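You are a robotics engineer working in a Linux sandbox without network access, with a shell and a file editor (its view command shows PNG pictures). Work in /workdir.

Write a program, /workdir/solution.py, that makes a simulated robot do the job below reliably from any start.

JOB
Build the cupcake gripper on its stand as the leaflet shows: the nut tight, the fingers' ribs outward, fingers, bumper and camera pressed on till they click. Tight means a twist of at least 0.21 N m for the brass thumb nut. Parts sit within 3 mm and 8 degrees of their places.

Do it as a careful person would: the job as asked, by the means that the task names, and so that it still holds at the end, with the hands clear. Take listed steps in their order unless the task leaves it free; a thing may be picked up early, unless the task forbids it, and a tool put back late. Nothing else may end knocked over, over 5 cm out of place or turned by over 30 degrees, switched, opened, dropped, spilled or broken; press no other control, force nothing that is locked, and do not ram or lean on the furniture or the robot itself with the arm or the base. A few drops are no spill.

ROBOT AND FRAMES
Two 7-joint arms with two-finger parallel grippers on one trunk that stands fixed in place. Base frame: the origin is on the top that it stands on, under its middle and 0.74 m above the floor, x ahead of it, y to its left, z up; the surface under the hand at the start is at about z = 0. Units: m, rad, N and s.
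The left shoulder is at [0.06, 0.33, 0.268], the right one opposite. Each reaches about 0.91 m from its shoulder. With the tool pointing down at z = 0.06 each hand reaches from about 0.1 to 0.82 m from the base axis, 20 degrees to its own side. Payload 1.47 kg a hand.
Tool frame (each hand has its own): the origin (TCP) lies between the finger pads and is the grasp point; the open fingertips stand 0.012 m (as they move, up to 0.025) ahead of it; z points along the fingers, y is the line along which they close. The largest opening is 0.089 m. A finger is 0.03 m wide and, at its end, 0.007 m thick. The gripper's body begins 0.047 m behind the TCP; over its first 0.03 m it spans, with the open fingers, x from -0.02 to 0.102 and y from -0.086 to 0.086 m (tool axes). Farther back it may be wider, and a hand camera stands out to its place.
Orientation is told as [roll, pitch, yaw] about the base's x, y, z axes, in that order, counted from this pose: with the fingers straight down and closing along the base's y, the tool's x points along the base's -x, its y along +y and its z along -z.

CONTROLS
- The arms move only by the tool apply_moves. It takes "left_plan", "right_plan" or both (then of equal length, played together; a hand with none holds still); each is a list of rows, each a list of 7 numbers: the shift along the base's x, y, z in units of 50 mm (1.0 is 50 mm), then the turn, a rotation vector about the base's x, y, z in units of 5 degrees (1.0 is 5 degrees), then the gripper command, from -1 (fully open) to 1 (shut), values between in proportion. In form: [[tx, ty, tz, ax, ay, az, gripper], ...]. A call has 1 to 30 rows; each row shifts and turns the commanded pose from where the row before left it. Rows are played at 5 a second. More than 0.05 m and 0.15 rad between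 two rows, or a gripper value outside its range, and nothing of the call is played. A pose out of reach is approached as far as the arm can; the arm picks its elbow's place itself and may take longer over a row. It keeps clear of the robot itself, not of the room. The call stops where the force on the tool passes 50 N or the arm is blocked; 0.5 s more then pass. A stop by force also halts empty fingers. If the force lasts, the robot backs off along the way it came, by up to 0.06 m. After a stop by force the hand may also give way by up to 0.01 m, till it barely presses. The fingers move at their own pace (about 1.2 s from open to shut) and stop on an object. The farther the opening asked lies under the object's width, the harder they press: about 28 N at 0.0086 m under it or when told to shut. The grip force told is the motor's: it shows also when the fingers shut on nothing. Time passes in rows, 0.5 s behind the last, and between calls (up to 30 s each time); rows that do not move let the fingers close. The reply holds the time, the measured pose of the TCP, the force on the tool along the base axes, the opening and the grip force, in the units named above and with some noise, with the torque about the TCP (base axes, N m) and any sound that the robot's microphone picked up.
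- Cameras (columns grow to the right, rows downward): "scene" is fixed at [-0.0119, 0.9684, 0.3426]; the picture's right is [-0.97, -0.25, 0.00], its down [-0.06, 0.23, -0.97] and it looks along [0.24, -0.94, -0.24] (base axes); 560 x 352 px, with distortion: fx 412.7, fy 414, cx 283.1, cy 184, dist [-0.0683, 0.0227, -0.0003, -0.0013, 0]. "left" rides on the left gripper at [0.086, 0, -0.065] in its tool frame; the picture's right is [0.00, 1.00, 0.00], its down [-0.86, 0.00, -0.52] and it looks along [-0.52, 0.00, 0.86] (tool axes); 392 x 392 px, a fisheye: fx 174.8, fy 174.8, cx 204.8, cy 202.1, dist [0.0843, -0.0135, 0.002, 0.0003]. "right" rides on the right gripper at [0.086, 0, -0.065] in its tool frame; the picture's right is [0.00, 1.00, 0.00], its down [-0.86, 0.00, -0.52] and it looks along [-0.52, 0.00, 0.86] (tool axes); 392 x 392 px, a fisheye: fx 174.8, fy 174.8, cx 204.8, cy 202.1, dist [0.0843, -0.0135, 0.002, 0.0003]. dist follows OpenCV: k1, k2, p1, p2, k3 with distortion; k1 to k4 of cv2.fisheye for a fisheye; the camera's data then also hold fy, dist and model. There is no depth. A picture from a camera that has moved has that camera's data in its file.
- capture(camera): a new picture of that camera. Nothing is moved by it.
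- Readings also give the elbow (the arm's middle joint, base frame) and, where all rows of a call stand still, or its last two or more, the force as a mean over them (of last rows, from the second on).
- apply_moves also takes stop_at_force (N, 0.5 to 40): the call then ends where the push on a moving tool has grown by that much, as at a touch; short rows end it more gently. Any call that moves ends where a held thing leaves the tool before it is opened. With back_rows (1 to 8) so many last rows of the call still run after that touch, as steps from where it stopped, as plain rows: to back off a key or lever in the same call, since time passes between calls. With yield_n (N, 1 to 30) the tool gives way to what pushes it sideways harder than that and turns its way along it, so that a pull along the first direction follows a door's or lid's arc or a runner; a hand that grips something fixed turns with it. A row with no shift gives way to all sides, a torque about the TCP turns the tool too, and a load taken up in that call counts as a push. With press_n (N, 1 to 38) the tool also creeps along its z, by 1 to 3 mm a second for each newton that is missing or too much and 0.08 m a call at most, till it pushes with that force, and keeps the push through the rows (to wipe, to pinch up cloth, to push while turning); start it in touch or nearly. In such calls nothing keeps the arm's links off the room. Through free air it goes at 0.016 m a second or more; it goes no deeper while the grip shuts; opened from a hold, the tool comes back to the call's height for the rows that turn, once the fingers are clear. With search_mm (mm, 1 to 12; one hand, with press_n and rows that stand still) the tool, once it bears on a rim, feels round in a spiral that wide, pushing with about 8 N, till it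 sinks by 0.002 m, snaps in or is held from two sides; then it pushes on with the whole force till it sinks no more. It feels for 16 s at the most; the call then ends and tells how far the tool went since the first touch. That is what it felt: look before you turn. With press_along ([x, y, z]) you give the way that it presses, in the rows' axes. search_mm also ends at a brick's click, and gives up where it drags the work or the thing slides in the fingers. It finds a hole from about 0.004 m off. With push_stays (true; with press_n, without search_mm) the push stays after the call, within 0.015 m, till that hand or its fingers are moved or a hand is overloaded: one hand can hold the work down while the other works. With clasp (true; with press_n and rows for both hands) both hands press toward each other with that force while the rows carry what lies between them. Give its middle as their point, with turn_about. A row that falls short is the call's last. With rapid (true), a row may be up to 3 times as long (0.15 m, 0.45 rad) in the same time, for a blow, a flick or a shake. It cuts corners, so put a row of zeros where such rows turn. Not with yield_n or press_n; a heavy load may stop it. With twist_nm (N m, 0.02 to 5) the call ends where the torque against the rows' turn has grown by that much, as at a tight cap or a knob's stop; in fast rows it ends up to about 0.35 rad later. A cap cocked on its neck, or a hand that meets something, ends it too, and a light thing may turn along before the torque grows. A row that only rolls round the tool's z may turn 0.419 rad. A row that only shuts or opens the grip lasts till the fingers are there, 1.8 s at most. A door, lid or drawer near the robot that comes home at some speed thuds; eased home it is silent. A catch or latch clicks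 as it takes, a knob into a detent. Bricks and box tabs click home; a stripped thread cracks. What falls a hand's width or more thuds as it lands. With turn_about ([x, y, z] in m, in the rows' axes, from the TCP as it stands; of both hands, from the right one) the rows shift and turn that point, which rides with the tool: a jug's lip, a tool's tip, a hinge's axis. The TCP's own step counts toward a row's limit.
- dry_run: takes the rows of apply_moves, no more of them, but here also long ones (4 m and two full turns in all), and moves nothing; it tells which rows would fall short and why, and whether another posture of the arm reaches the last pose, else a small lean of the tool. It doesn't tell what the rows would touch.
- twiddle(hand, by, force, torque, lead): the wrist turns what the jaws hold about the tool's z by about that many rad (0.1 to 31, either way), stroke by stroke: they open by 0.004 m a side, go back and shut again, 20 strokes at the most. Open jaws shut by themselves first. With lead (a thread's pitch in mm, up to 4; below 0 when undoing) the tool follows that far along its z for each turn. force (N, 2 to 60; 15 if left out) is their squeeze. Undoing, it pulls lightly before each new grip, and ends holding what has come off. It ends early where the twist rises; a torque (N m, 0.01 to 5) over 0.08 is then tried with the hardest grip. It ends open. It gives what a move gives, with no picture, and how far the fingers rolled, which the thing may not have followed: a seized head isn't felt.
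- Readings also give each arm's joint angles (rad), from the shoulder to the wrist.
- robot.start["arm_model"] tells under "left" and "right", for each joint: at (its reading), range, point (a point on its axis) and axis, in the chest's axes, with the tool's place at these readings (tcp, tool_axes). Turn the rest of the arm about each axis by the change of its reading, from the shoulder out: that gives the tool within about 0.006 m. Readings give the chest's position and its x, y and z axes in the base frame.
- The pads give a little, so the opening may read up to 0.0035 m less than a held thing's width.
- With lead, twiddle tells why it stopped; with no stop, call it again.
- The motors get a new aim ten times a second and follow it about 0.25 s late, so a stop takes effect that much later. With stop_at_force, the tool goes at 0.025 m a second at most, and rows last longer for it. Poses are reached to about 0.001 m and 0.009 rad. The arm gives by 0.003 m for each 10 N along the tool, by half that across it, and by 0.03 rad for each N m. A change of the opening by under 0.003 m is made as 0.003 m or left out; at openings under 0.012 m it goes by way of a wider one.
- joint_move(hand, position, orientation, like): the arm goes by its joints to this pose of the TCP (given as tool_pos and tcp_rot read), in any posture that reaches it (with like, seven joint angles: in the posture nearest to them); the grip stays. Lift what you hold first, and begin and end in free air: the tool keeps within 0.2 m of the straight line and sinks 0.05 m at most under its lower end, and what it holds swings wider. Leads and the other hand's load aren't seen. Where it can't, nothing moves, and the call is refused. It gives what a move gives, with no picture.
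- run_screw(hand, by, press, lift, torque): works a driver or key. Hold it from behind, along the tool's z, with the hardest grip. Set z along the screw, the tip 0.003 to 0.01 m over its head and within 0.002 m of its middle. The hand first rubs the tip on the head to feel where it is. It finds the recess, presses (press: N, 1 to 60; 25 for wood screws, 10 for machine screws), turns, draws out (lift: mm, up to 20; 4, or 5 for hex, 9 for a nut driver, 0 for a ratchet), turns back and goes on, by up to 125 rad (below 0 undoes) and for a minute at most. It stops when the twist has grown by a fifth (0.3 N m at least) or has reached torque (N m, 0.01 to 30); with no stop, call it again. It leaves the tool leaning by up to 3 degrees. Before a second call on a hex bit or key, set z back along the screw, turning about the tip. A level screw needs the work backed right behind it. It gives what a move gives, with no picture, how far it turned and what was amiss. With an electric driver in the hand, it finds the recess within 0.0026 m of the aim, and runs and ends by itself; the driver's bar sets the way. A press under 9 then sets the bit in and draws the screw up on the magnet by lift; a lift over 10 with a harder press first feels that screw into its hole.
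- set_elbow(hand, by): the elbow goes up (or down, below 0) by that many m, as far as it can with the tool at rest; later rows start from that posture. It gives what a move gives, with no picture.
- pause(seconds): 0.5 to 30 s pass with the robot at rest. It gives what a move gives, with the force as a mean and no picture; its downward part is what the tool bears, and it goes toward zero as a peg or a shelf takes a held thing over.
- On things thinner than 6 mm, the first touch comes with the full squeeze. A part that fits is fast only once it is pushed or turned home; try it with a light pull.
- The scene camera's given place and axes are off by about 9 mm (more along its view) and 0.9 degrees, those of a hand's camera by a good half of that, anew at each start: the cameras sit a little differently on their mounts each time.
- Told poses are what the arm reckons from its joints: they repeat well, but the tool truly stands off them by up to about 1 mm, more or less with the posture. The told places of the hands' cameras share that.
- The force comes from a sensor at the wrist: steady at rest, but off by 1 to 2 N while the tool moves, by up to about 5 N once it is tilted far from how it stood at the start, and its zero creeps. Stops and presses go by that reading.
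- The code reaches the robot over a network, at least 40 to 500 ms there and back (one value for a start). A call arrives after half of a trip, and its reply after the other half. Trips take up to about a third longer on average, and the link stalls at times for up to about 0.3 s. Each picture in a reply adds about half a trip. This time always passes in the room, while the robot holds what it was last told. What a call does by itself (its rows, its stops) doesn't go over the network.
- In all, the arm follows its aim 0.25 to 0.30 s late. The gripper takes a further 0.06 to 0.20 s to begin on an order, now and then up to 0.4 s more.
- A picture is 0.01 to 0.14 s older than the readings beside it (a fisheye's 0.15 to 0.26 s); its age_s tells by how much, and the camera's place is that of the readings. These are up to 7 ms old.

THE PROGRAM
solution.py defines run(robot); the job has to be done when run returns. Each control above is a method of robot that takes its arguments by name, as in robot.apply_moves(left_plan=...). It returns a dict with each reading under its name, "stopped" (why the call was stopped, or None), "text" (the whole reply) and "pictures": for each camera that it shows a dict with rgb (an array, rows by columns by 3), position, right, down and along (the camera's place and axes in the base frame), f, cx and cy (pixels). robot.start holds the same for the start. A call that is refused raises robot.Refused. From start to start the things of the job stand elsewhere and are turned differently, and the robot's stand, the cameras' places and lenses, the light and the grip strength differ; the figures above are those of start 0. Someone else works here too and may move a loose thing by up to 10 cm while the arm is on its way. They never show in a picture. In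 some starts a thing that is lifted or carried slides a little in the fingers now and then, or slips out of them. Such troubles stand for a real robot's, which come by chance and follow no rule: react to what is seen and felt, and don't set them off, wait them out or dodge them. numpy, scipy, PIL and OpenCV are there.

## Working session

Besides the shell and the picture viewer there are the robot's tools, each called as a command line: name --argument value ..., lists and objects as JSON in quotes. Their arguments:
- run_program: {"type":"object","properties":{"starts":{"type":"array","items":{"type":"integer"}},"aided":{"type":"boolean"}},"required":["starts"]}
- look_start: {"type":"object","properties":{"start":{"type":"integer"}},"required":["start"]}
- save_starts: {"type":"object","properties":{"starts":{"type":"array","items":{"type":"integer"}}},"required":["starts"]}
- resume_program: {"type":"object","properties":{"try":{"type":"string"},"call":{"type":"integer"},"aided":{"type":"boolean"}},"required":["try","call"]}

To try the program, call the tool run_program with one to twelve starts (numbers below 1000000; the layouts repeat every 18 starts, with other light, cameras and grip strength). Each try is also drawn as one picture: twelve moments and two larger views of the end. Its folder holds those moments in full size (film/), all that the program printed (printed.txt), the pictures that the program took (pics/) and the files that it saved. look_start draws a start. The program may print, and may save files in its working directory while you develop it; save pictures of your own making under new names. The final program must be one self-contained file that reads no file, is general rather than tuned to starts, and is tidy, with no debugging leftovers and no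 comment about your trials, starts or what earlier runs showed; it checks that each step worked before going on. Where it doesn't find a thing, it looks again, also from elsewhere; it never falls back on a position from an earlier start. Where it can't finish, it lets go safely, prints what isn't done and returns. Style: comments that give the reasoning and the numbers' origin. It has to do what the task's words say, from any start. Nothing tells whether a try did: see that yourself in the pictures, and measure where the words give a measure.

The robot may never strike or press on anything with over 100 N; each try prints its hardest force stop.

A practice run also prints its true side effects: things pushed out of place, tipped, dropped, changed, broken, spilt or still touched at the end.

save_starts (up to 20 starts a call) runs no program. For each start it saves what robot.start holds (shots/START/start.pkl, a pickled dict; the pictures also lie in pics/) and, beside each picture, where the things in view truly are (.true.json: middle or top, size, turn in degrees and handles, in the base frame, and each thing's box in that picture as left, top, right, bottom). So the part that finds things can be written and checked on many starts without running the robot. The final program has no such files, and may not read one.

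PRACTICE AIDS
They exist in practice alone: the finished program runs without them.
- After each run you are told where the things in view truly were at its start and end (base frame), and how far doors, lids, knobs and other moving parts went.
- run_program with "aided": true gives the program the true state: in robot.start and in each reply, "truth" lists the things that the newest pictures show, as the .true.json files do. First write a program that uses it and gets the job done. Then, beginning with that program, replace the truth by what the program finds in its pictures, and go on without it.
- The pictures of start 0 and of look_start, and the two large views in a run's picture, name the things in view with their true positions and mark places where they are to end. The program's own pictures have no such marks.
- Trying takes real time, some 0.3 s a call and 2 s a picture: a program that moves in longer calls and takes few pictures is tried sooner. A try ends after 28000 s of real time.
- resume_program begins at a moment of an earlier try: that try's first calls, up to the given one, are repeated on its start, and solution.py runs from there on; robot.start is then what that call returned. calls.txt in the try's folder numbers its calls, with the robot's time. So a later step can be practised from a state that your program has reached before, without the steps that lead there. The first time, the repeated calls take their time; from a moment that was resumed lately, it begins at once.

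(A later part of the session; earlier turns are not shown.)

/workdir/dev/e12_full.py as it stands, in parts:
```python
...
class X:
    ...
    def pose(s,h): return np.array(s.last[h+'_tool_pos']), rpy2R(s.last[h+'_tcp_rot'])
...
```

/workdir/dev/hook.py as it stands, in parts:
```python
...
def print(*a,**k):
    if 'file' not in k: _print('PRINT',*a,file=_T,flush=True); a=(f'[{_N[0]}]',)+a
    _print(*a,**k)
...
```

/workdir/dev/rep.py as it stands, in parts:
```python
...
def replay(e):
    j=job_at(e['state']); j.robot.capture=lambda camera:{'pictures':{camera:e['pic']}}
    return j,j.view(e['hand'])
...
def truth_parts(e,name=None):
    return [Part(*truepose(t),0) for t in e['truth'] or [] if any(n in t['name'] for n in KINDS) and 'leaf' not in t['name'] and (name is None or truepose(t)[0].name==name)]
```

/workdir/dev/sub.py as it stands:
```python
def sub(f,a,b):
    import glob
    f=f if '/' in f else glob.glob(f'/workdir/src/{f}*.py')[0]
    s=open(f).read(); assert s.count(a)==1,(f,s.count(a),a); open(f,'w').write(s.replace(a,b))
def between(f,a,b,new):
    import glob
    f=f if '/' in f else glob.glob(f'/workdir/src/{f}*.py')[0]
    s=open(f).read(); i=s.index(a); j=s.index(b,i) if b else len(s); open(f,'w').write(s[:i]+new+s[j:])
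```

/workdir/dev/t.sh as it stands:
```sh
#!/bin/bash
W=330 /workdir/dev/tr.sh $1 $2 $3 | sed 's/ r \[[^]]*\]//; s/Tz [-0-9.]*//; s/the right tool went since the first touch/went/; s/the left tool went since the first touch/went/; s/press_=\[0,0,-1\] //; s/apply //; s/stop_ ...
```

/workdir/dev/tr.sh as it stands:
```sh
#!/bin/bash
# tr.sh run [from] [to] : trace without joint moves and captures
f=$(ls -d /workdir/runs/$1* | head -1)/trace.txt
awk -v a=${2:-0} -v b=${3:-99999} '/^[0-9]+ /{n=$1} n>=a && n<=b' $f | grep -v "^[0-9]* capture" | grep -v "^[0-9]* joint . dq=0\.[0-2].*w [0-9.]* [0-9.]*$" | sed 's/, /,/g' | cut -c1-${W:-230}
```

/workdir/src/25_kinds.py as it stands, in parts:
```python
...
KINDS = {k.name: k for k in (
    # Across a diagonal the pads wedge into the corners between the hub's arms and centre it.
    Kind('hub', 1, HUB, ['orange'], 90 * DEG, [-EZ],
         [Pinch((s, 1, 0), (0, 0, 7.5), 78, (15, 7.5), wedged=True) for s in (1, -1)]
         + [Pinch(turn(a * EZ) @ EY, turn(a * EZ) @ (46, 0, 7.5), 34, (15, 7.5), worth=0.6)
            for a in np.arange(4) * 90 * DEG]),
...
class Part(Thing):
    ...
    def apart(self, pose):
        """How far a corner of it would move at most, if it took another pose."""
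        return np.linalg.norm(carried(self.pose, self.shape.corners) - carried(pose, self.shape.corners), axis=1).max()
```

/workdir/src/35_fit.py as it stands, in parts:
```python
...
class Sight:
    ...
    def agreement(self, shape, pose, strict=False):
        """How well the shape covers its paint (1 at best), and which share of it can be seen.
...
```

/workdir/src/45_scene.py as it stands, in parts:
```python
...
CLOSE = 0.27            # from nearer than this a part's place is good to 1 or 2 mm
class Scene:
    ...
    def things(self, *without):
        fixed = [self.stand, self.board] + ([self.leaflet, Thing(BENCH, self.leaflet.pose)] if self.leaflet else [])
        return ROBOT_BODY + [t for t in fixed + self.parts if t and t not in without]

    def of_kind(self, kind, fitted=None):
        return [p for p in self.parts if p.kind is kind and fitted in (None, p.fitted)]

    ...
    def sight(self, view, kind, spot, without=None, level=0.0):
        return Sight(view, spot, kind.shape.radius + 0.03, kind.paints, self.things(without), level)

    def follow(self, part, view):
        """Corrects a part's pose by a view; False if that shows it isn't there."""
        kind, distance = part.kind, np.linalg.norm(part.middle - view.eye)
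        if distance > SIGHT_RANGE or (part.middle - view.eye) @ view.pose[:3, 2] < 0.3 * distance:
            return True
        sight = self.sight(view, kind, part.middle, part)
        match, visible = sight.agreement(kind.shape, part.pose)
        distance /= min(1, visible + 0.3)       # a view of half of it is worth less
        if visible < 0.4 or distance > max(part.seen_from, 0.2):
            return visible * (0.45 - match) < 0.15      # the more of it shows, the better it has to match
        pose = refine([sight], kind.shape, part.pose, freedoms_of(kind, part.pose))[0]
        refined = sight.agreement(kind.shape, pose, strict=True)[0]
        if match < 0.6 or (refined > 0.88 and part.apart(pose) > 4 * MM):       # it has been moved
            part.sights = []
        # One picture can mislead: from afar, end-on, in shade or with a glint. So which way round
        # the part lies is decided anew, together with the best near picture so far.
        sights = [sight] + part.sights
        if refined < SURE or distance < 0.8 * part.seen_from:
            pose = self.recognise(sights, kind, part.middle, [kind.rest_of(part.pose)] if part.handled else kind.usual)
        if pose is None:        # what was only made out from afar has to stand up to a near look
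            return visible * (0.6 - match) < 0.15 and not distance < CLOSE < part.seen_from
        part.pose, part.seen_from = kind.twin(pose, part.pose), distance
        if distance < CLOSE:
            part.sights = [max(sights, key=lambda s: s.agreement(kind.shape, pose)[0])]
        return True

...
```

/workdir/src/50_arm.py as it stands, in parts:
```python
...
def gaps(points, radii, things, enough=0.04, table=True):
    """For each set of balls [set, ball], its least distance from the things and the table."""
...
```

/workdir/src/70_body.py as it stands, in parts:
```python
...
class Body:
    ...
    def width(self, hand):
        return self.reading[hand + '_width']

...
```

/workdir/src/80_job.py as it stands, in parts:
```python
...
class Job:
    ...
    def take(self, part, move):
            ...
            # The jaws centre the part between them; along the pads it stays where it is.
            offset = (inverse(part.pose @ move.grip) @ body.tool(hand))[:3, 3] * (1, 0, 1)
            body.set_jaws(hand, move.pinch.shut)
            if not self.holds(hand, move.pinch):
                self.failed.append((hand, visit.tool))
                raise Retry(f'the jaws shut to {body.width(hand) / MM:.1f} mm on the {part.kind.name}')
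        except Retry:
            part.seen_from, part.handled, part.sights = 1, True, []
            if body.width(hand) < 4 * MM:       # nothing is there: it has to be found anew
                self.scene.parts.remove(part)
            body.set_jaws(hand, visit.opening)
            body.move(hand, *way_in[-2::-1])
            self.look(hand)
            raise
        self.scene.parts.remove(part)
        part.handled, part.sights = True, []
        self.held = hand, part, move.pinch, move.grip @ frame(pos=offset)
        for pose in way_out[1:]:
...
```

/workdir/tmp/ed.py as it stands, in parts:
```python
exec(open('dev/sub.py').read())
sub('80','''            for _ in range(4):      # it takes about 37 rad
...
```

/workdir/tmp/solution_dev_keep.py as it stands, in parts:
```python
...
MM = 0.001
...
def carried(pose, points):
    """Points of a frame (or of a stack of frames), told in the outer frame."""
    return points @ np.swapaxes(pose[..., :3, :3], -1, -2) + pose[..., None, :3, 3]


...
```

View /workdir/tmp/a.png

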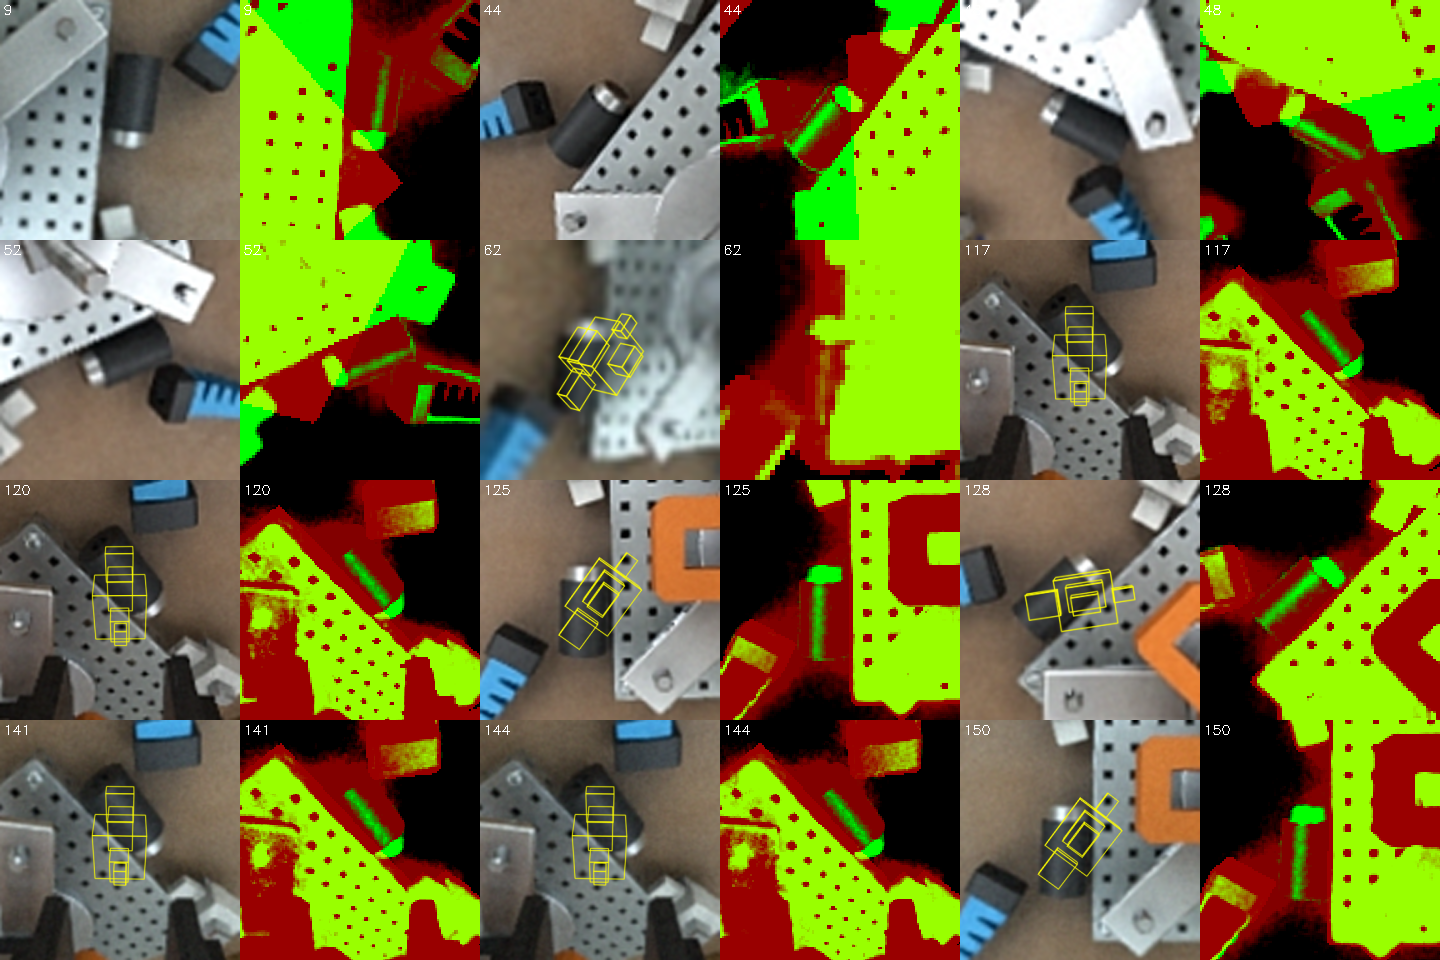

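```bash
cd /workdir && cat dev/disc.py dev/discsum.py; sed -n 1,107p src/25_kinds.py; ls runs | tr '\n' ' '
```

```text
exec(open('/workdir/dev/rep.py').read())
# discover() from scratch on logged views: true finds, misses and phantoms
import collections,os
out=[]
half=int(sys.argv[1]); runs=sorted(glob.glob('/workdir/runs/02[34]_*'))[half::2]
for d in runs:
    if not os.path.exists(d+'/dev.pkl'): continue
    D=pickle.load(open(d+'/dev.pkl','rb'))
    L=[e for e in D['log'] if e['state']['stand'] is not None and not e['state']['held'] and e['truth'] and not np.allclose(e['state']['body']['correction']['left'],np.eye(4))]
    L=L[:40:3]+L[40::25]
    for e in L:
        j,v=replay(e); s=j.scene; TP=truth_parts(e)
        s.parts=[p for p in s.parts if p.fitted]; n0=len(s.parts)
        s.discover(v)
        for p in s.parts[n0:]:
            t=min(TP,key=lambda t:np.linalg.norm(t.middle-p.middle)); gap=np.linalg.norm(t.middle-p.middle)
            si=s.sight(v,p.kind,p.middle,p); m,vis=si.agreement(p.shape,p.pose)
            per=[Sight(v,p.middle,p.shape.radius+0.03,[q],s.things(p)).agreement(p.shape,p.pose)[0] for q in p.kind.paints]
            out.append(dict(run=d[-11:],n=e['n'],kind=p.kind.name,true=(t.kind is p.kind and gap<0.04),on=t.kind.name if gap<0.05 else '-',gap=gap,d=p.seen_from,m=m,vis=vis,per=per,at=p.middle))
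pickle.dump(out,open(f'/workdir/tmp/disc{half}.pkl','wb'))
import pickle,numpy as np,sys
O=sum([pickle.load(open(f'/workdir/tmp/disc{h}.pkl','rb')) for h in (0,1)],[])
for k in 'hub mount disc nut bumper finger camera'.split():
    T=[o for o in O if o['kind']==k and o['true']]; F=[o for o in O if o['kind']==k and not o['true']]
    if T: print(k,'true',len(T),'m',np.percentile([o['m'] for o in T],[2,10,50]).round(2),'p0',np.percentile([o['per'][0] for o in T],[2,10,50]).round(2),'phantom',len(F))
    for o in F[:int(sys.argv[1]) if len(sys.argv)>1 else 0]: print('   ',o['run'],o['n'],o['on'],(o['at'][:2]*1000).round(),'d%.2f m%.2f vis%.2f'%(o['d'],o['m'],o['vis']),np.round(o['per'],2))


class Pinch:
    """A way to take a part: the line that the jaws close along, a point on it between the
    pads, the width, and the half sizes of the patch of the part that the pads may bear on."""

    def __init__(self, axis, point, width, patch, reads=None, worth=1.0, wedged=False, shut=0):
        self.axis, self.point, self.width = unit(axis), np.array(point) * MM, width * MM
        self.reads = (reads or width) * MM      # the opening that is told while it is held
        self.worth, self.wedged, self.shut = worth, wedged, shut * MM       # shut: the opening to ask for
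        across = unit(np.cross(self.axis, EZ)) if abs(self.axis[2]) < 0.9 else EX
        grid = np.array(list(itertools.product(np.linspace(-1, 1, 9), repeat=2))) * patch * MM
        self.patch = grid @ np.array([across, np.cross(across, self.axis)])


def round_pinches(height, width, half_length, reads=None):
    """Across a round part, every 15 degrees."""
    return [Pinch(turn(a * EZ) @ EY, (0, 0, height), width, (0.5, half_length), reads)
            for a in np.arange(0, 180, 15) * DEG]


class Kind:
    """A kind of part. Its rests are the frames in which it can lie on a level top, the
    upright one first; `laid_out` are directions of it that may point down when it is laid out."""

    def __init__(self, name, count, shape, paints, period, laid_out, pinches):
        self.name, self.count, self.shape, self.paints = name, count, shape, paints
        self.period, self.pinches = period, pinches      # it looks the same turned by period; 0: round
        self.skin = shape.skin(5 * MM)
        weights = [p.hull.volume for p in shape.pieces]
        self.mass_centre = np.average([p.middle for p in shape.pieces], axis=0, weights=weights)
        self.rests = self.stable_frames()
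        self.usual = [self.rest_of(frame(levelling(down))) for down in laid_out]

    def stable_frames(self):
        """A face of the hull is a rest where any tilt of up to 15 degrees lifts the centre of mass."""
        arms, downs = self.shape.corners - self.mass_centre, [-EZ]
        reversible = len({p.paint for p in self.shape.pieces}) == 1 and self.name != 'bumper'
        too_flat = self.shape.corners[:, 2].max() < self.shape.radius / 2       # to stay on its edge
        tilts = np.array([turn(by * DEG * turn(a * EZ) @ EX) @ -EZ
                          for a in np.arange(0, 360, 10) * DEG for by in (0.5, 15)])
        for down in ConvexHull(arms).equations[:, :3]:
            if self.period == 0:
                down = np.array([np.hypot(down[0], down[1]), 0, down[2]])
                steady = abs(down[2]) < 0.01 or abs(down[2]) > 0.99
            else:
                steady = (arms @ (tilts @ levelling(down)).T).max(0).min() > (arms @ down).max()
            if steady and not too_flat and not (reversible and down[2] > 0.9) \
                    and max(down @ d for d in downs) < 0.98:
                downs.append(down)
        rots = [levelling(d) for d in downs]
        return [frame(r, (0, 0, -(self.shape.corners @ r[2]).min())) for r in rots]

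    def rest_of(self, pose):
        downs = np.array([r[2, :3] for r in self.rests])
        if self.period == 0:
            return int(np.argmin(abs(downs[:, 2] - pose[2, 2])))
        return int(np.argmax(downs @ pose[2, :3]))

    def twin(self, pose, old):
        """Of the poses that look the same as one, the nearest to an older one."""
        angle = rotation_between(pose, old) @ pose[:3, 2]
        return pose @ flat(0, 0, angle - (wrap(angle, self.period) if self.period else 0))

    def lying(self, rest, spot, yaw, level=0.0):
        """Its frame in a rest, with its middle over a spot."""
        pose = flat(0, 0, yaw, level) @ self.rests[rest]
        return shifted(pose, [*(spot[:2] - carried(pose, self.shape.middle)[0, :2]), 0])


KINDS = {k.name: k for k in (
    # Across a diagonal the pads wedge into the corners between the hub's arms and centre it.
    Kind('hub', 1, HUB, ['orange'], 90 * DEG, [-EZ],
         [Pinch((s, 1, 0), (0, 0, 7.5), 78, (15, 7.5), wedged=True) for s in (1, -1)]
         + [Pinch(turn(a * EZ) @ EY, turn(a * EZ) @ (46, 0, 7.5), 34, (15, 7.5), worth=0.6)
            for a in np.arange(4) * 90 * DEG]),
    Kind('mount', 4, MOUNT, ['white'], 360 * DEG, [-EZ],
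         [Pinch(EY, (0, 0, 21), 23.5, (13, 8)), Pinch(EX, (0, 0, 34), 12, (4, 3.5), worth=0.4),
          Pinch(EX, (-2.75, 0, 18.5), 50.5, (4, 4), worth=0.5), Pinch(EZ, (0, 0, 19), 38, (6, 4), worth=0.6)]),
    Kind('disc', 1, DISC, ['red'], 0, [-EZ], round_pinches(4.5, 56, 4.5)),
    Kind('nut', 1, NUT, ['brass'], 0, [-EZ],
         round_pinches(11, 29.2, 5) + [Pinch(EZ, (0, 0, 8), 16, (7, 7), worth=0.7)]),
    Kind('bumper', 1, BUMPER, ['green'], 0, [-EZ],
         round_pinches(8.5, 32, 8.5) + [Pinch(EZ, (0, 0, 8.5), 17, (10, 10), worth=0.7)]),
    # The fingers' rubber gives by 6 mm in the grip. Lengthwise a finger bends, so the jaws stop short.
    Kind('finger', 4, FINGER, ['blue', 'cool'], 360 * DEG, [EY, -EY],
         [Pinch(EY, (-3, 0, 42), 20, (8, 18), reads=14), Pinch(EX, (0, 0, 7), 24, (12, 6), reads=18),
          Pinch((1, 0, 0.12), (-3, 0, 34), 18, (10, 12), reads=12.5, worth=0.5),
          Pinch(EZ, (-8, 0, 38.5), 77.5, (4, 10), reads=66, worth=0.1, shut=64)]),
    Kind('camera', 1, CAMERA, ['black', 'grey'], 0, [EX],
         round_pinches(18.5, 24, 18) + [Pinch(EZ, (0, 0, 21.5), 43, (6, 6), worth=0.5)]))}


class Part(Thing):
    """A part of the job, as far as it is known."""

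    def __init__(self, kind, pose, seen_from):
        super().__init__(kind.shape, pose)
        self.kind, self.seen_from = kind, seen_from      # how far off the camera was
        self.fitted = False
        self.handled = False        # then it may lie in any rest
        self.slides = 0             # how often it was seen to have slid in the jaws
        self.sights = []            # the best near picture of it where it lies, if there is one

    def apart(self, pose):
        """How far a corner of it would move at most, if it took another pose."""
        return np.linalg.norm(carried(self.pose, self.shape.corners) - carried(pose, self.shape.corners), axis=1).max()
002_start0 003_start0 004_start0 005_start0 006_start0 007_start0 008_start0 009_start0 010_start0 011_start0 012_start0 013_start0 014_start0 015_start0 015_start1 015_start2 015_start3 016_start1 016_start2 016_start4 016_start5 016_start6 016_start7 016_start8 016_start9 017_start7 018_start0 018_start10 018_start11 018_start12 018_start13 018_start14 018_start15 018_start16 018_start17 018_start3 019_start10 020_start19 020_start20 020_start22 020_start23 020_start24 020_start25 020_start26 020_start27 020_start28 020_start32 021_start24 022_start22 023_start18 023_start21 023_start29 023_start30 023_start31 023_start33 023_start34 023_start35 023_start40 023_start41 023_start42 023_start50 024_start34 024_start35 024_start36 024_start37 024_start38 024_start39 024_start43 024_start44 024_start45 024_start46 024_start47 024_start48 025_start48 026_start48 026_start49 026_start51 026_start52 026_start53 026_start54 026_start55 026_start56 026_start57 026_start58 026_start59 026_start60 027_start60 028_start60 029_start60 030_start60 031_start57 032_start61 032_start62 032_start63 032_start64 032_start65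 032_start66 032_start67 032_start68 032_start69 032_start70 032_start71 032_start72 
```

```bash
cd /workdir && cat > tmp/mstat.py <<'E'
exec(open('/workdir/dev/rep.py').read())
import os
out=[]; half=int(sys.argv[1])
for d in sorted(glob.glob('/workdir/runs/02[346]_*')+glob.glob('/workdir/runs/032_*'))[half::2]:
    if not os.path.exists(d+'/dev.pkl'): continue
    D=pickle.load(open(d+'/dev.pkl','rb'))
    for e in D['log']:
        if e['state']['stand'] is None or not e['truth']: continue
        try: j,v=replay(e)
        except Exception as x: continue
        s=j.scene; TP=truth_parts(e,'mount')
        for p in s.of_kind(KINDS['mount'],fitted=False):
            dist=np.linalg.norm(p.middle-v.eye)
            if dist>0.3 or (p.middle-v.eye)@v.pose[:3,2]<0.3*dist: continue
            si=s.sight(v,p.kind,p.middle,p)
            err=min([t.apart(p.pose) for t in TP]+[1]); off=min([np.linalg.norm(t.middle-p.middle) for t in TP]+[1])
            out.append(dict(run=d[-11:],n=e['n'],d=dist,err=err,off=off,len=si.agreement(p.shape,p.pose),st=si.agreement(p.shape,p.pose,True),gap=gaps(carried(p.pose[None],p.kind.skin),0,s.things(p),table=False)[0]))
pickle.dump(out,open(f'/workdir/tmp/ms{half}.pkl','wb'))
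E
export OMP_NUM_THREADS=1; (python3 tmp/mstat.py 0 & python3 tmp/mstat.py 1; wait) 2>&1 | tail; cat > tmp/ms2.py <<'E'
import pickle,numpy as np
O=sum([pickle.load(open(f'/workdir/tmp/ms{h}.pkl','rb')) for h in (0,1)],[])
T=[o for o in O if o['off']<0.008]; F=[o for o in O if o['off']>0.02]
print(len(T),len(F))
for name,S in (('true',T),('false',F)):
    S=[o for o in S if o['st'][1]>0.55]
    print(name,len(S),'lenient vis',np.percentile([o['len'][1] for o in S],[0,0.5,2,10,50,90,100]).round(2),'strict m',np.percentile([o['st'][0] for o in S],[0,.5,2,10,50,90,100]).round(2),'gap',np.percentile([o['gap']*1000 for o in S],[0,.5,2,10,50]).round(1))
for o in T:
    if o['st'][1]>0.5 and o['len'][1]<0.4: print(o['run'],o['n'],'d%.2f err%.1f'%(o['d'],o['err']*1000),np.round(o['len'],2),np.round(o['st'],2))
print()
import collections
seen=collections.Counter()
for o in F:
    seen[o['run']]+=1
    if seen[o['run']]<7: print(o['run'],o['n'],'d%.2f gap%.1f'%(o['d'],o['gap']*1000),np.round(o['len'],2),np.round(o['st'],2))
E
python3 tmp/ms2.py | head -120
```

```text
1147 297
true 970 lenient vis [0.3  0.48 0.5  0.74 0.95 0.99 1.  ] strict m [0.35 0.51 0.71 0.84 0.95 0.97 0.99] gap [-3.3 -1.   1.   6.6 40. ]
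false 233 lenient vis [0.15 0.15 0.16 0.22 0.28 1.   1.  ] strict m [0.   0.   0.   0.   0.34 0.57 0.7 ] gap [-6.  -5.3 -4.8 -4.8 -4.8]
023_start50 309 d0.17 err0.1 [0.69 0.38] [0.35 0.98]
024_start39 98 d0.26 err1.3 [0.74 0.38] [0.62 0.51]
024_start46 143 d0.25 err0.8 [0.88 0.3 ] [0.6  0.56]

023_start29 47 d0.25 gap-2.0 [0.   0.68] [0.   0.74]
023_start29 146 d0.20 gap-4.1 [0.   0.15] [0.   0.66]
023_start40 179 d0.30 gap1.6 [0. 0.] [0. 0.]
023_start40 222 d0.25 gap36.0 [0. 1.] [0. 1.]
024_start38 182 d0.17 gap34.3 [0. 1.] [0. 1.]
024_start47 190 d0.20 gap7.9 [0.   0.92] [0.   0.96]
024_start47 200 d0.17 gap40.0 [0.   0.91] [0.   0.91]
024_start47 209 d0.20 gap13.0 [0.   0.99] [0. 1.]
024_start47 216 d0.17 gap-1.5 [0.   0.67] [0.   0.67]
024_start47 216 d0.19 gap-2.2 [0.   0.52] [0.   0.52]
026_start59 70 d0.17 gap30.3 [0.   0.99] [0. 1.]
032_start61 97 d0.29 gap-4.8 [0.8  0.42] [0.64 0.66]
032_start61 108 d0.22 gap-4.8 [0.73 0.3 ] [0.5  0.71]
032_start61 112 d0.25 gap-4.8 [0.75 0.31] [0.53 0.71]
032_start61 117 d0.17 gap-4.8 [0.72 0.19] [0.56 0.37]
032_start61 120 d0.17 gap-4.8 [0.7  0.18] [0.52 0.37]
032_start61 125 d0.20 gap-4.8 [0.65 0.25] [0.42 0.68]
032_start69 66 d0.24 gap40.0 [0.14 1.  ] [0.14 1.  ]
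023_start33 160 d0.16 gap40.0 [0.28 0.69] [0.22 1.  ]
023_start33 247 d0.18 gap40.0 [0.57 1.  ] [0.57 1.  ]
023_start33 269 d0.18 gap40.0 [0.63 1.  ] [0.63 1.  ]
023_start33 296 d0.18 gap40.0 [0.6 1. ] [0.6 1. ]
023_start33 319 d0.18 gap40.0 [0.61 1.  ] [0.61 1.  ]
023_start33 343 d0.18 gap40.0 [0.56 1.  ] [0.56 1.  ]
023_start35 154 d0.20 gap-2.2 [0.35 0.51] [0.26 0.79]
023_start35 160 d0.20 gap-2.2 [0.35 0.51] [0.26 0.78]
023_start35 166 d0.20 gap-2.2 [0.23 0.56] [0.18 0.79]
023_start35 173 d0.20 gap-2.2 [0.37 0.51] [0.27 0.79]
023_start35 180 d0.20 gap-2.2 [0.22 0.55] [0.17 0.78]
023_start35 187 d0.20 gap-2.2 [0.35 0.52] [0.26 0.8 ]
023_start50 217 d0.21 gap1.2 [0.37 0.59] [0.37 0.59]
023_start50 220 d0.21 gap1.2 [0.43 0.87] [0.43 0.87]
024_start39 108 d0.28 gap10.0 [0. 0.] [0. 0.]
024_start39 116 d0.26 gap10.0 [0.72 0.44] [0.58 0.67]
024_start39 133 d0.16 gap10.0 [0.78 0.53] [0.58 1.  ]
024_start39 147 d0.19 gap13.9 [0.83 0.52] [0.62 1.  ]
024_start39 150 d0.17 gap12.7 [0.82 0.52] [0.59 1.  ]
024_start39 161 d0.15 gap15.5 [0.18 0.19] [0.14 0.8 ]
024_start44 118 d0.29 gap40.0 [0. 0.] [0. 0.]
024_start44 162 d0.19 gap40.0 [0.38 0.7 ] [0.35 1.  ]
024_start44 174 d0.18 gap40.0 [0.77 0.54] [0.54 1.  ]
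024_start44 176 d0.18 gap40.0 [0.79 0.52] [0.56 1.  ]
024_start44 178 d0.17 gap40.0 [0.83 0.55] [0.61 1.  ]
024_start44 181 d0.17 gap40.0 [0.45 0.49] [0.32 1.  ]
024_start46 88 d0.13 gap-2.0 [0.   0.03] [0.   0.03]
024_start46 93 d0.13 gap-2.0 [0.   0.37] [0.   0.39]
024_start48 239 d0.20 gap38.1 [0. 1.] [0. 1.]
024_start48 353 d0.20 gap40.0 [0. 1.] [0. 1.]
024_start48 356 d0.17 gap40.0 [0. 1.] [0. 1.]
024_start48 535 d0.17 gap40.0 [0. 1.] [0. 1.]
024_start48 705 d0.20 gap40.0 [0. 1.] [0. 1.]
024_start48 708 d0.17 gap40.0 [0. 1.] [0. 1.]
026_start58 77 d0.24 gap40.0 [0.25 0.01] [0.25 0.01]
026_start58 82 d0.26 gap40.0 [0. 0.] [0. 0.]
026_start58 96 d0.27 gap40.0 [0. 0.] [0. 0.]
026_start58 100 d0.29 gap40.0 [0. 0.] [0. 0.]
026_start58 120 d0.30 gap40.0 [0.74 0.52] [0.73 0.53]
026_start58 125 d0.30 gap40.0 [0.71 0.71] [0.7  0.74]
026_start60 247 d0.19 gap40.0 [0.63 1.  ] [0.63 1.  ]
026_start60 395 d0.19 gap40.0 [0.55 1.  ] [0.55 1.  ]
026_start60 420 d0.19 gap40.0 [0.56 1.  ] [0.56 1.  ]
026_start60 445 d0.19 gap40.0 [0.53 1.  ] [0.53 1.  ]
026_start60 471 d0.19 gap40.0 [0.53 1.  ] [0.53 1.  ]
026_start60 499 d0.19 gap40.0 [0.55 1.  ] [0.55 1.  ]
```

```bash
cd /workdir && cp -r src bak/src_032 && cat > tmp/e.py <<'E'
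exec(open('dev/sub.py').read())
sub('45',"""        match, visible = sight.agreement(kind.shape, part.pose)
        distance /= min""","""        match, visible = sight.agreement(kind.shape, part.pose)
        # A glint on something black can pass for a white part in shade, but not twice from near by.
        exposed = sight.agreement(kind.shape, part.pose, strict=True)[1]
        if distance < CLOSE and not part.sights and visible < 0.5 * exposed > 0.25:
            return False
        distance /= min""")
sub('25',"""        self.slides = 0 ""","""        self.misses = 0             # how often a grip at it has failed
        self.slides = 0 """)
sub('80',"""            if body.width(hand) < 4 * MM:       # nothing is there: it has to be found anew
""","""            part.misses += 1
            if body.width(hand) < 4 * MM or part.misses > 2:        # it may not be there at all: it has to be found anew
""")
E
python3 tmp/e.py; cat dev/hook.py | sed -n 1,140p
```

```text
# ======== development hook ========
import pickle, time, traceback, json, os
_T=open('trace.txt','w'); _LOG=[]; _N=[0]; _STATES={}; _J=[None]; _T0=time.process_time()
def _tr(*a):
    print(*a,file=_T,flush=True)
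class _Wrap:
    def __init__(s,r): s._r=r; s.start=r.start; s.Refused=r.Refused; s.truth=r.start.get('truth')
    def __getattr__(s,name):
        f=getattr(s._r,name)
        def g(**k):
            _N[0]+=1
            try: r=f(**k)
            except s.Refused as e:
                _N[0]-=1; _tr(_N[0],name,'REFUSED',e,k.get('hand'),np.round(k.get('position',0),3),np.round(k.get('like',0),2)); raise
            if name=='capture':
                s.truth=r.get('truth'); _tr(_N[0],'capture',k['camera']); return r
            h=k.get('hand') or ('left' if 'left_plan' in k else 'right')
            o={a:b for a,b in k.items() if 'plan' not in a and a not in('hand','position','orientation','like')}
            if h+'_plan' in k:
                P=np.array(k[h+'_plan']); o['n']=len(P); o['d']=(P[:,:3].sum(0)*50).round(1).tolist(); o['g']=round(float(P[0,6]),2)
            if 'like' in k: o['dq']=round(float(abs(np.array(k['like'])-r[h+'_joint angles']).max()),2); o['q']=np.round(r[h+'_joint angles'],1).tolist()
            ex=[l.replace('the force on the tool changed by as much as was asked','FORCE').split('; the commanded')[0][:150] for l in r['text'].split('\n') if not l.startswith(('left_','right_','chest','time_s')) and 'joints allow' not in l]
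            if h+'_tool_pos' in r:
                _tr(_N[0],name[:5],h[0],' '.join(f'{a[:6]}={b}' for a,b in o.items()),'p',(np.array(r[h+'_tool_pos'])*1000).round(1).tolist(),'r',np.degrees(r[h+'_tcp_rot']).round(1).tolist(),'F',r[h+'_contact_force'],'Tz',r[h+'_ft_torque'][2],'w',round(r[h+'_width']*1000,1),r[h+'_grasp_force'],*ex)
            else: _tr(_N[0],name,ex)
            return r
        return g
def _state(j):
    s=j.scene; b=j.body
    return pickle.loads(pickle.dumps(dict(stand=s.stand and s.stand.pose,leaflet=s.leaflet and s.leaflet.pose,board=s.board and s.board.pose,seen=s.seen,bare=s.bare,
        parts=[(p.kind.name,{k:v for k,v in vars(p).items() if k not in('kind','shape','sights')}) for p in s.parts],
        held=j.held and (j.held[0],j.held[1].kind.name,j.held[1].kind.pinches.index(j.held[2]),j.held[3]),
        body={k:v for k,v in vars(b).items() if k not in('robot','arms','reading')},reading={k:v for k,v in b.reading.items() if k not in('pictures',)},
        job={k:v for k,v in vars(j).items() if k not in('robot','body','scene','held','last_visit')},start={k:j.robot.start[k] for k in('arm_model','chest position','chest axes')})))
def _restore(j,st):
    s=j.scene
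    s.stand,s.leaflet,s.board=[None if st[k] is None else Thing(S,st[k]) for k,S in(('stand',STAND),('leaflet',LEAFLET),('board',BOARD))]
    s.seen,s.bare=st['seen'].copy(),st['bare'].copy(); s.parts=[]
    for n,d in st['parts']:
        p=Part(KINDS[n],d['pose'],0); vars(p).update(d); s.parts.append(p)
    vars(j.body).update(st['body']); j.body.reading=st['reading']; vars(j).update(st['job'])
    h=st['held']; j.held=h and (h[0],Part(KINDS[h[1]],np.eye(4),0),KINDS[h[1]].pinches[h[2]],h[3])
def _after(cls,name,fn):
    old=getattr(cls,name)
    def new(self,*a,**k):
        r=old(self,*a,**k); fn(self,r,*a,**k); return r
    setattr(cls,name,new)
def _before(cls,name,fn):
    old=getattr(cls,name)
    def new(self,*a,**k):
        fn(self,*a,**k); return old(self,*a,**k)
    setattr(cls,name,new)
def _ps(p): return f"{p.kind.name}@{(p.middle*1000).round(1).tolist()} y{yaw_of(p.pose)/DEG:.0f} r{p.kind.rest_of(p.pose)} d{p.seen_from:.2f}"
def _err(p,truth):
    T=[t for t in truth or [] if t['name'].endswith(p.kind.name) or (p.kind.name in('hub','disc','nut') and p.kind.name in t['name'])]
    if not T: return ''
    t=min(T,key=lambda t:np.linalg.norm(t['centre']-p.middle))
    return f" truth{((t['centre']-p.middle)*1000).round(1).tolist()} yaw{t['yaw']} tilt{t['tilt']}"
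def _saw(b,v,hand,picture=None):
    j=_J[0]; _LOG.append(dict(n=_N[0],hand=hand,pic=v.data,state=_state(j),truth=j.robot.truth))
_after(Body,'view',_saw)
def _held_err(j,v,hand):
    if j.held:
        h,p,_,g=j.held; q=Part(p.kind,j.body.tool(h)@inverse(g),0); _tr('    HELD',_ps(q),'tilt%.0f'%(np.arccos(q.pose[2,2].clip(-1,1))/DEG),_err(q,j.robot.truth))
_after(Body,'view',lambda b,v,hand,picture=None:_held_err(_J[0],v,hand))
_old_update=Scene.update
def _update(s,v):
    was={p:p.pose for p in s.parts}; t=time.process_time(); _old_update(s,v); truth=_J[0].robot.truth
    for p in was:
        if p not in s.parts: _tr('    - lost',_ps(p))
    for p in s.parts:
        if p not in was: _tr('    + new',_ps(p),_err(p,truth))
        elif was[p] is not p.pose and (p.seen_from<0.2 or np.linalg.norm(p.pose-was[p])>0.3): _tr('    ~',_ps(p),'by %.1f'%(1000*np.linalg.norm(carried(p.pose,p.shape.corners)-carried(was[p],p.shape.corners),axis=1).max()),_err(p,truth))
    if time.process_time()-t>4: _tr('    update %.1fs'%(time.process_time()-t))
Scene.update=_update
def _chosen(j,r,step):
    p,m=r; lean=np.arccos(-m.take.tool[2,2].clip(-1,1))/DEG
    _tr(f"CHOSE {_ps(p)} {m.take.hand} pinch{p.kind.pinches.index(m.pinch)} lean{lean:.0f} open{m.take.opening*1000:.0f} cost{m.take.cost:.1f}/{m.leave.cost:.1f} final={m.final} goal{(m.goal[:3,3]*1000).round(1).tolist()} cpu{time.process_time()-_T0:.0f}")
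_after(Job,'choose',_chosen)
def _mark(j,step):
    _STATES[_N[0]]=_state(j); _tr('STATE',_N[0],step.kind.name)
_before(Job,'choose',_mark)
_after(Job,'find_stand',lambda j,r:_tr('STAND',(j.scene.stand.pose[:2,3]*1000).round(1),round(yaw_of(j.scene.stand.pose)/DEG,1),'bias',(j.body.bias['left']*1000).round(1),'corr',[(c[:3,3]*1000).round(1).tolist() for c in j.body.correction.values()],'leaflet',j.scene.leaflet and j.scene.leaflet.pose[:2,3].round(3),'board',j.scene.board and j.scene.board.pose[:2,3].round(3)))
_after(Scene,'shows_fitted',lambda s,r,part,view:_tr('INSPECT',r,_ps(part),np.round(np.array(s.sight(view,part.kind,part.middle,part,level=part.pose[2,3]+0.012).agreement(part.shape,part.pose),float),2),_err(part,_J[0].robot.truth),'hub',_ps(s.of_kind(KINDS['hub'],True)[0]),_err(s.of_kind(KINDS['hub'],True)[0],_J[0].robot.truth)))
_print=print
def print(*a,**k):
    if 'file' not in k: _print('PRINT',*a,file=_T,flush=True); a=(f'[{_N[0]}]',)+a
    _print(*a,**k)
_old_init=Job.__init__
def _init(j,robot):
    st=None
    if RESUME:
        st=pickle.load(open(f'/workdir/runs/{RESUME[0]}/dev.pkl','rb'))['states'][RESUME[1]]; robot.start.update(st['start']); _N[0]=RESUME[1]
    _old_init(j,robot); _J[0]=j
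    if st: _restore(j,st)
Job.__init__=_init
if RESUME: Job.survey=lambda j:None
if STOP:
    def _stop(j,step):
        if step.kind.name==STOP: raise GiveUp('dev stop')
    _before(Job,'fit',_stop)
_run=run
def run(robot):
    try: _run(_Wrap(robot))
    except Exception: print(traceback.format_exc()[-1500:])
    finally:
        print('calls',_N[0],'pics',len(_LOG),'cpu %.0f'%(time.process_time()-_T0)); pickle.dump(dict(log=_LOG,states=_STATES,end=_state(_J[0])),open('dev.pkl','wb'))
```

```bash
cd /workdir && dev/t.sh 032_start69 385 470 | grep -v "^    ~"; grep -n "^43[0-9] " runs/032_start69/trace.txt | cut -c1-330
```

```text
387 l s5 n=4 d=[-0.2,-0.2,-31.5] p [432.2,-164.9,168.9] F [0.1,0.3,0.0]  w 20.1 27.8
    HELD finger@[431.9,-164.9,152.2] y-46 r0 d0.00 tilt0  truth[0.1,-1.1,-12.2] yaw-46.0 tilt0
389 l n=4 d=[0.0,0.0,32.1] p [432.0,-164.9,201.8] F [0.1,0.2,-0.1]  w 20.1 28.5
PRINT Trying again: the finger has slid by 12 mm in the jaws.
    HELD finger@[260.6,-319.5,87.9] y-60 r0 d0.00 tilt0  truth[-5.6,9.5,-12.9] yaw-60.0 tilt0
393 l s5 n=4 d=[-0.6,-0.5,-41.4] p [253.8,-309.0,68.1] F [-0.1,0.3,0.6]  w 20.1 27.9 stopped in row 4: FORCE
394 l n=3 p [253.8,-309.0,68.0] F [0.2,0.2,0.2]  w 36.0 0.0
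395 l n=5 d=[0.0,0.0,60.0] p [254.0,-309.1,128.1] F [0.0,0.2,0.2]  w 36.0 0.0
STATE 396 finger
CHOSE finger@[252.9,-309.9,38.5] y-59 r0 d0.17 left pinch0 lean0 open40 cost0.5/0.0 final=True goal[434.0,-167.1,97.0] cpu69
398 l n=3 p [253.0,-309.7,114.9] F [0.0,0.4,0.4]  w 39.9 0.1
400 l s5 n=5 d=[-0.1,-0.0,-47.9] p [253.2,-309.4,66.8] F [0.0,0.2,0.5]  w 39.9 0.1
401 l s5 n=5 d=[-0.3,-0.3,-11.8] p [253.2,-309.4,54.4] F [0.2,0.4,0.3]  w 39.9 0.1
402 l s5 n=2 d=[-0.3,-0.3,0.6] p [252.4,-310.2,55.5] F [0.2,0.1,0.3]  w 39.9 0.1
403 l s5 n=2 d=[0.5,0.5,-0.5] p [253.1,-309.2,55.3] F [-0.1,0.3,0.4]  w 39.9 0.2
404 l n=3 p [253.1,-309.2,55.2] F [0.0,0.2,0.4]  w 13.5 28.4
405 l n=5 d=[-0.2,-0.5,59.8] p [252.7,-310.1,114.3] F [0.1,0.2,0.0]  w 13.5 28.0
408 l s5 n=4 d=[-0.2,0.4,-32.0] p [432.4,-164.9,169.1] F [0.1,0.1,0.2]  w 20.1 27.7
    HELD finger@[432.4,-165.2,152.3] y-46 r0 d0.00 tilt0  truth[0.6,0.2,0.7] yaw-46.0 tilt0
410 l s4 n=9 d=[-0.3,-0.0,-17.8] p [432.7,-165.1,153.3] F [0.0,0.7,3.1]  w 20.1 27.7
411 l press_=25 n=6 p [432.5,-165.5,152.2] F [-7.8,10.0,25.0]  w 20.1 27.7 heard: snap
412 l n=3 p [432.4,-165.4,152.2] F [0.0,0.1,0.5]  w 36.0 0.0
413 l n=5 d=[0.0,0.0,60.0] p [431.8,-164.4,195.3] F [0.2,0.1,0.1]  w 36.0 0.0
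INSPECT True finger@[431.8,-165.6,135.5] y-47 r0 d0.17 [0.95 0.33]  truth[1.2,-0.4,0.5] yaw-45.0 tilt0 hub hub@[402.6,-134.8,73.5] y-47 r0 d0.15  truth[0.4,-0.2,0.5] yaw1
STATE 414 finger
CHOSE finger@[780.4,-242.6,11.2] y21 r2 d0.17 right pinch1 lean10 open44 cost1.0/1.8 final=False goal[292.0,-301.5,12.3] cpu72
424 r n=3 p [770.6,-210.6,92.1] F [-0.4,0.0,0.3]  w 44.1 0.1
426 r s5 n=5 d=[-0.1,0.2,-48.9] p [770.4,-211.0,41.9] F [0.1,0.2,0.3]  w 44.1 0.1
427 r s5 n=2 d=[0.1,0.6,1.3] p [770.4,-209.8,43.7] F [-0.3,0.0,0.4]  w 44.1 0.0
428 r s5 n=2 d=[0.1,-0.6,-0.5] p [770.6,-210.6,43.5] F [-0.1,0.3,0.6]  w 44.1 0.1
429 r s5 n=6 d=[-0.1,0.2,-12.3] p [770.8,-211.0,30.8] F [0.0,0.4,0.3]  w 44.1 0.0
430 r s5 n=2 d=[-0.3,0.6,0.4] p [770.6,-209.8,30.5] F [0.1,0.5,0.5]  w 44.1 0.1
431 r s5 n=2 d=[-0.1,-0.6,0.7] p [771.0,-211.1,31.9] F [0.0,0.3,0.3]  w 44.1 0.0
432 r n=3 p [771.1,-211.1,32.1] F [-0.1,0.2,0.9]  w 18.0 28.0
433 r n=5 d=[-0.6,0.7,59.1] p [769.9,-209.3,91.0] F [0.1,0.2,-0.1]  w 18.0 27.2
PRINT Trying again: the right arm stopped on its way: stopped: the force on the tool passed its limit at 50 N (the readings are from after the stop); the commanded pose i
438 r s5 n=5 d=[0.0,0.0,60.0] p [297.4,-298.6,153.8] F [-0.5,0.2,0.0]  w 0.0 21.5 stops so far: 1,the hardest at 50 N
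439 r n=3 p [297.4,-298.5,153.6] F [-0.3,0.3,0.0]  w 60.3 0.1 stops so far: 1,the hardest at 50 N
    + new finger@[273.5,-312.1,11.2] y178 r2 d0.28  truth[1.5,-1.9,-3.2] yaw-100.0 tilt104
STATE 442 finger
CHOSE finger@[275.5,-310.9,12.0] y-100 r1 d0.19 right pinch0 lean33 open40 cost1.2/1.0 final=False goal[480.0,-362.6,0.0] cpu75
449 r n=3 p [283.2,-261.4,83.6] F [0.4,0.5,0.8]  w 40.5 0.2 stops so far: 1,the hardest at 50 N
PRINT Trying again: the finger is not where it was.
STATE 450 finger
CHOSE finger@[273.4,-316.2,11.2] y176 r2 d0.17 left pinch1 lean26 open44 cost1.4/3.5 final=False goal[198.7,177.7,0.0] cpu79
461 l n=3 p [272.2,-302.0,88.0] F [0.5,0.7,0.3]  w 44.1 0.1 stops so far: 1,the hardest at 50 N
PRINT Trying again: the finger is not where it was.
STATE 462 finger
CHOSE finger@[275.1,-315.7,7.7] y-101 r4 d0.16 right pinch0 lean42 open40 cost1.3/1.0 final=False goal[478.7,-357.7,0.0] cpu81
551:430 apply r stop_a=5 n=2 d=[-0.3, 0.6, 0.4] g=0.01 p [770.6, -209.8, 30.5] r [-0.1, -10.1, -68.3] F [0.1, 0.5, 0.5] Tz -0.01 w 44.1 0.1
552:431 apply r stop_a=5 n=2 d=[-0.1, -0.6, 0.7] g=0.01 p [771.0, -211.1, 31.9] r [-0.1, -10.1, -68.7] F [0.0, 0.3, 0.3] Tz 0.0 w 44.1 0.0
553:432 apply r n=3 d=[0.0, 0.0, 0.0] g=1.0 p [771.1, -211.1, 32.1] r [-0.1, -10.1, -68.7] F [-0.1, 0.2, 0.9] Tz 0.0 w 18.0 28.0
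554:433 apply r n=5 d=[-0.6, 0.7, 59.1] g=1.0 p [769.9, -209.3, 91.0] r [0.1, -10.1, -68.4] F [0.1, 0.2, -0.1] Tz -0.01 w 18.0 27.2
555:434 joint l dq=0.12 q=[-2.2, -0.1, -0.1, 1.6, -0.0, 1.7, 0.2] p [-236.5, 626.7, 415.7] r [-0.4, -3.5, -36.8] F [0.1, 0.5, 0.6] Tz -0.01 w 36.0 0.0
556:435 joint r dq=0.02 q=[0.2, 0.2, 0.0, 1.4, -0.1, 1.5, -0.6] p [601.8, -231.3, 344.1] r [5.4, -2.7, -132.9] F [-0.2, 0.3, 0.3] Tz 0.0 w 18.0 27.6
557:436 joint r dq=0.05 q=[0.2, -0.1, -0.0, 2.2, 0.0, 1.1, -0.0] p [471.7, -266.9, 222.0] r [-1.0, -3.6, -169.3] F [0.0, 0.5, -0.2] Tz 0.01 w 18.0 28.0
558:437 joint r dq=0.03 q=[0.0, -0.5, 0.0, 2.9, 0.1, 0.9, 0.5] p [297.0, -299.0, 93.9] r [-0.7, -8.6, 150.3] F [-0.5, -0.6, 4.5] Tz 0.01 w 0.9 0.1 stops so far: 1, the hardest at 50 N stopped (right hand): the force on the tool passed its limit at 50 N (the readings are from after the stop)
560:438 apply r stop_a=5 n=5 d=[0.0, 0.0, 60.0] g=1.0 p [297.4, -298.6, 153.8] r [-0.8, -8.7, 150.6] F [-0.5, 0.2, 0.0] Tz 0.0 w 0.0 21.5 stops so far: 1, the hardest at 50 N
561:439 apply r n=3 d=[0.0, 0.0, 0.0] g=-0.35 p [297.4, -298.5, 153.6] r [-0.8, -8.7, 150.6] F [-0.3, 0.3, 0.0] Tz 0.0 w 60.3 0.1 stops so far: 1, the hardest at 50 N
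```

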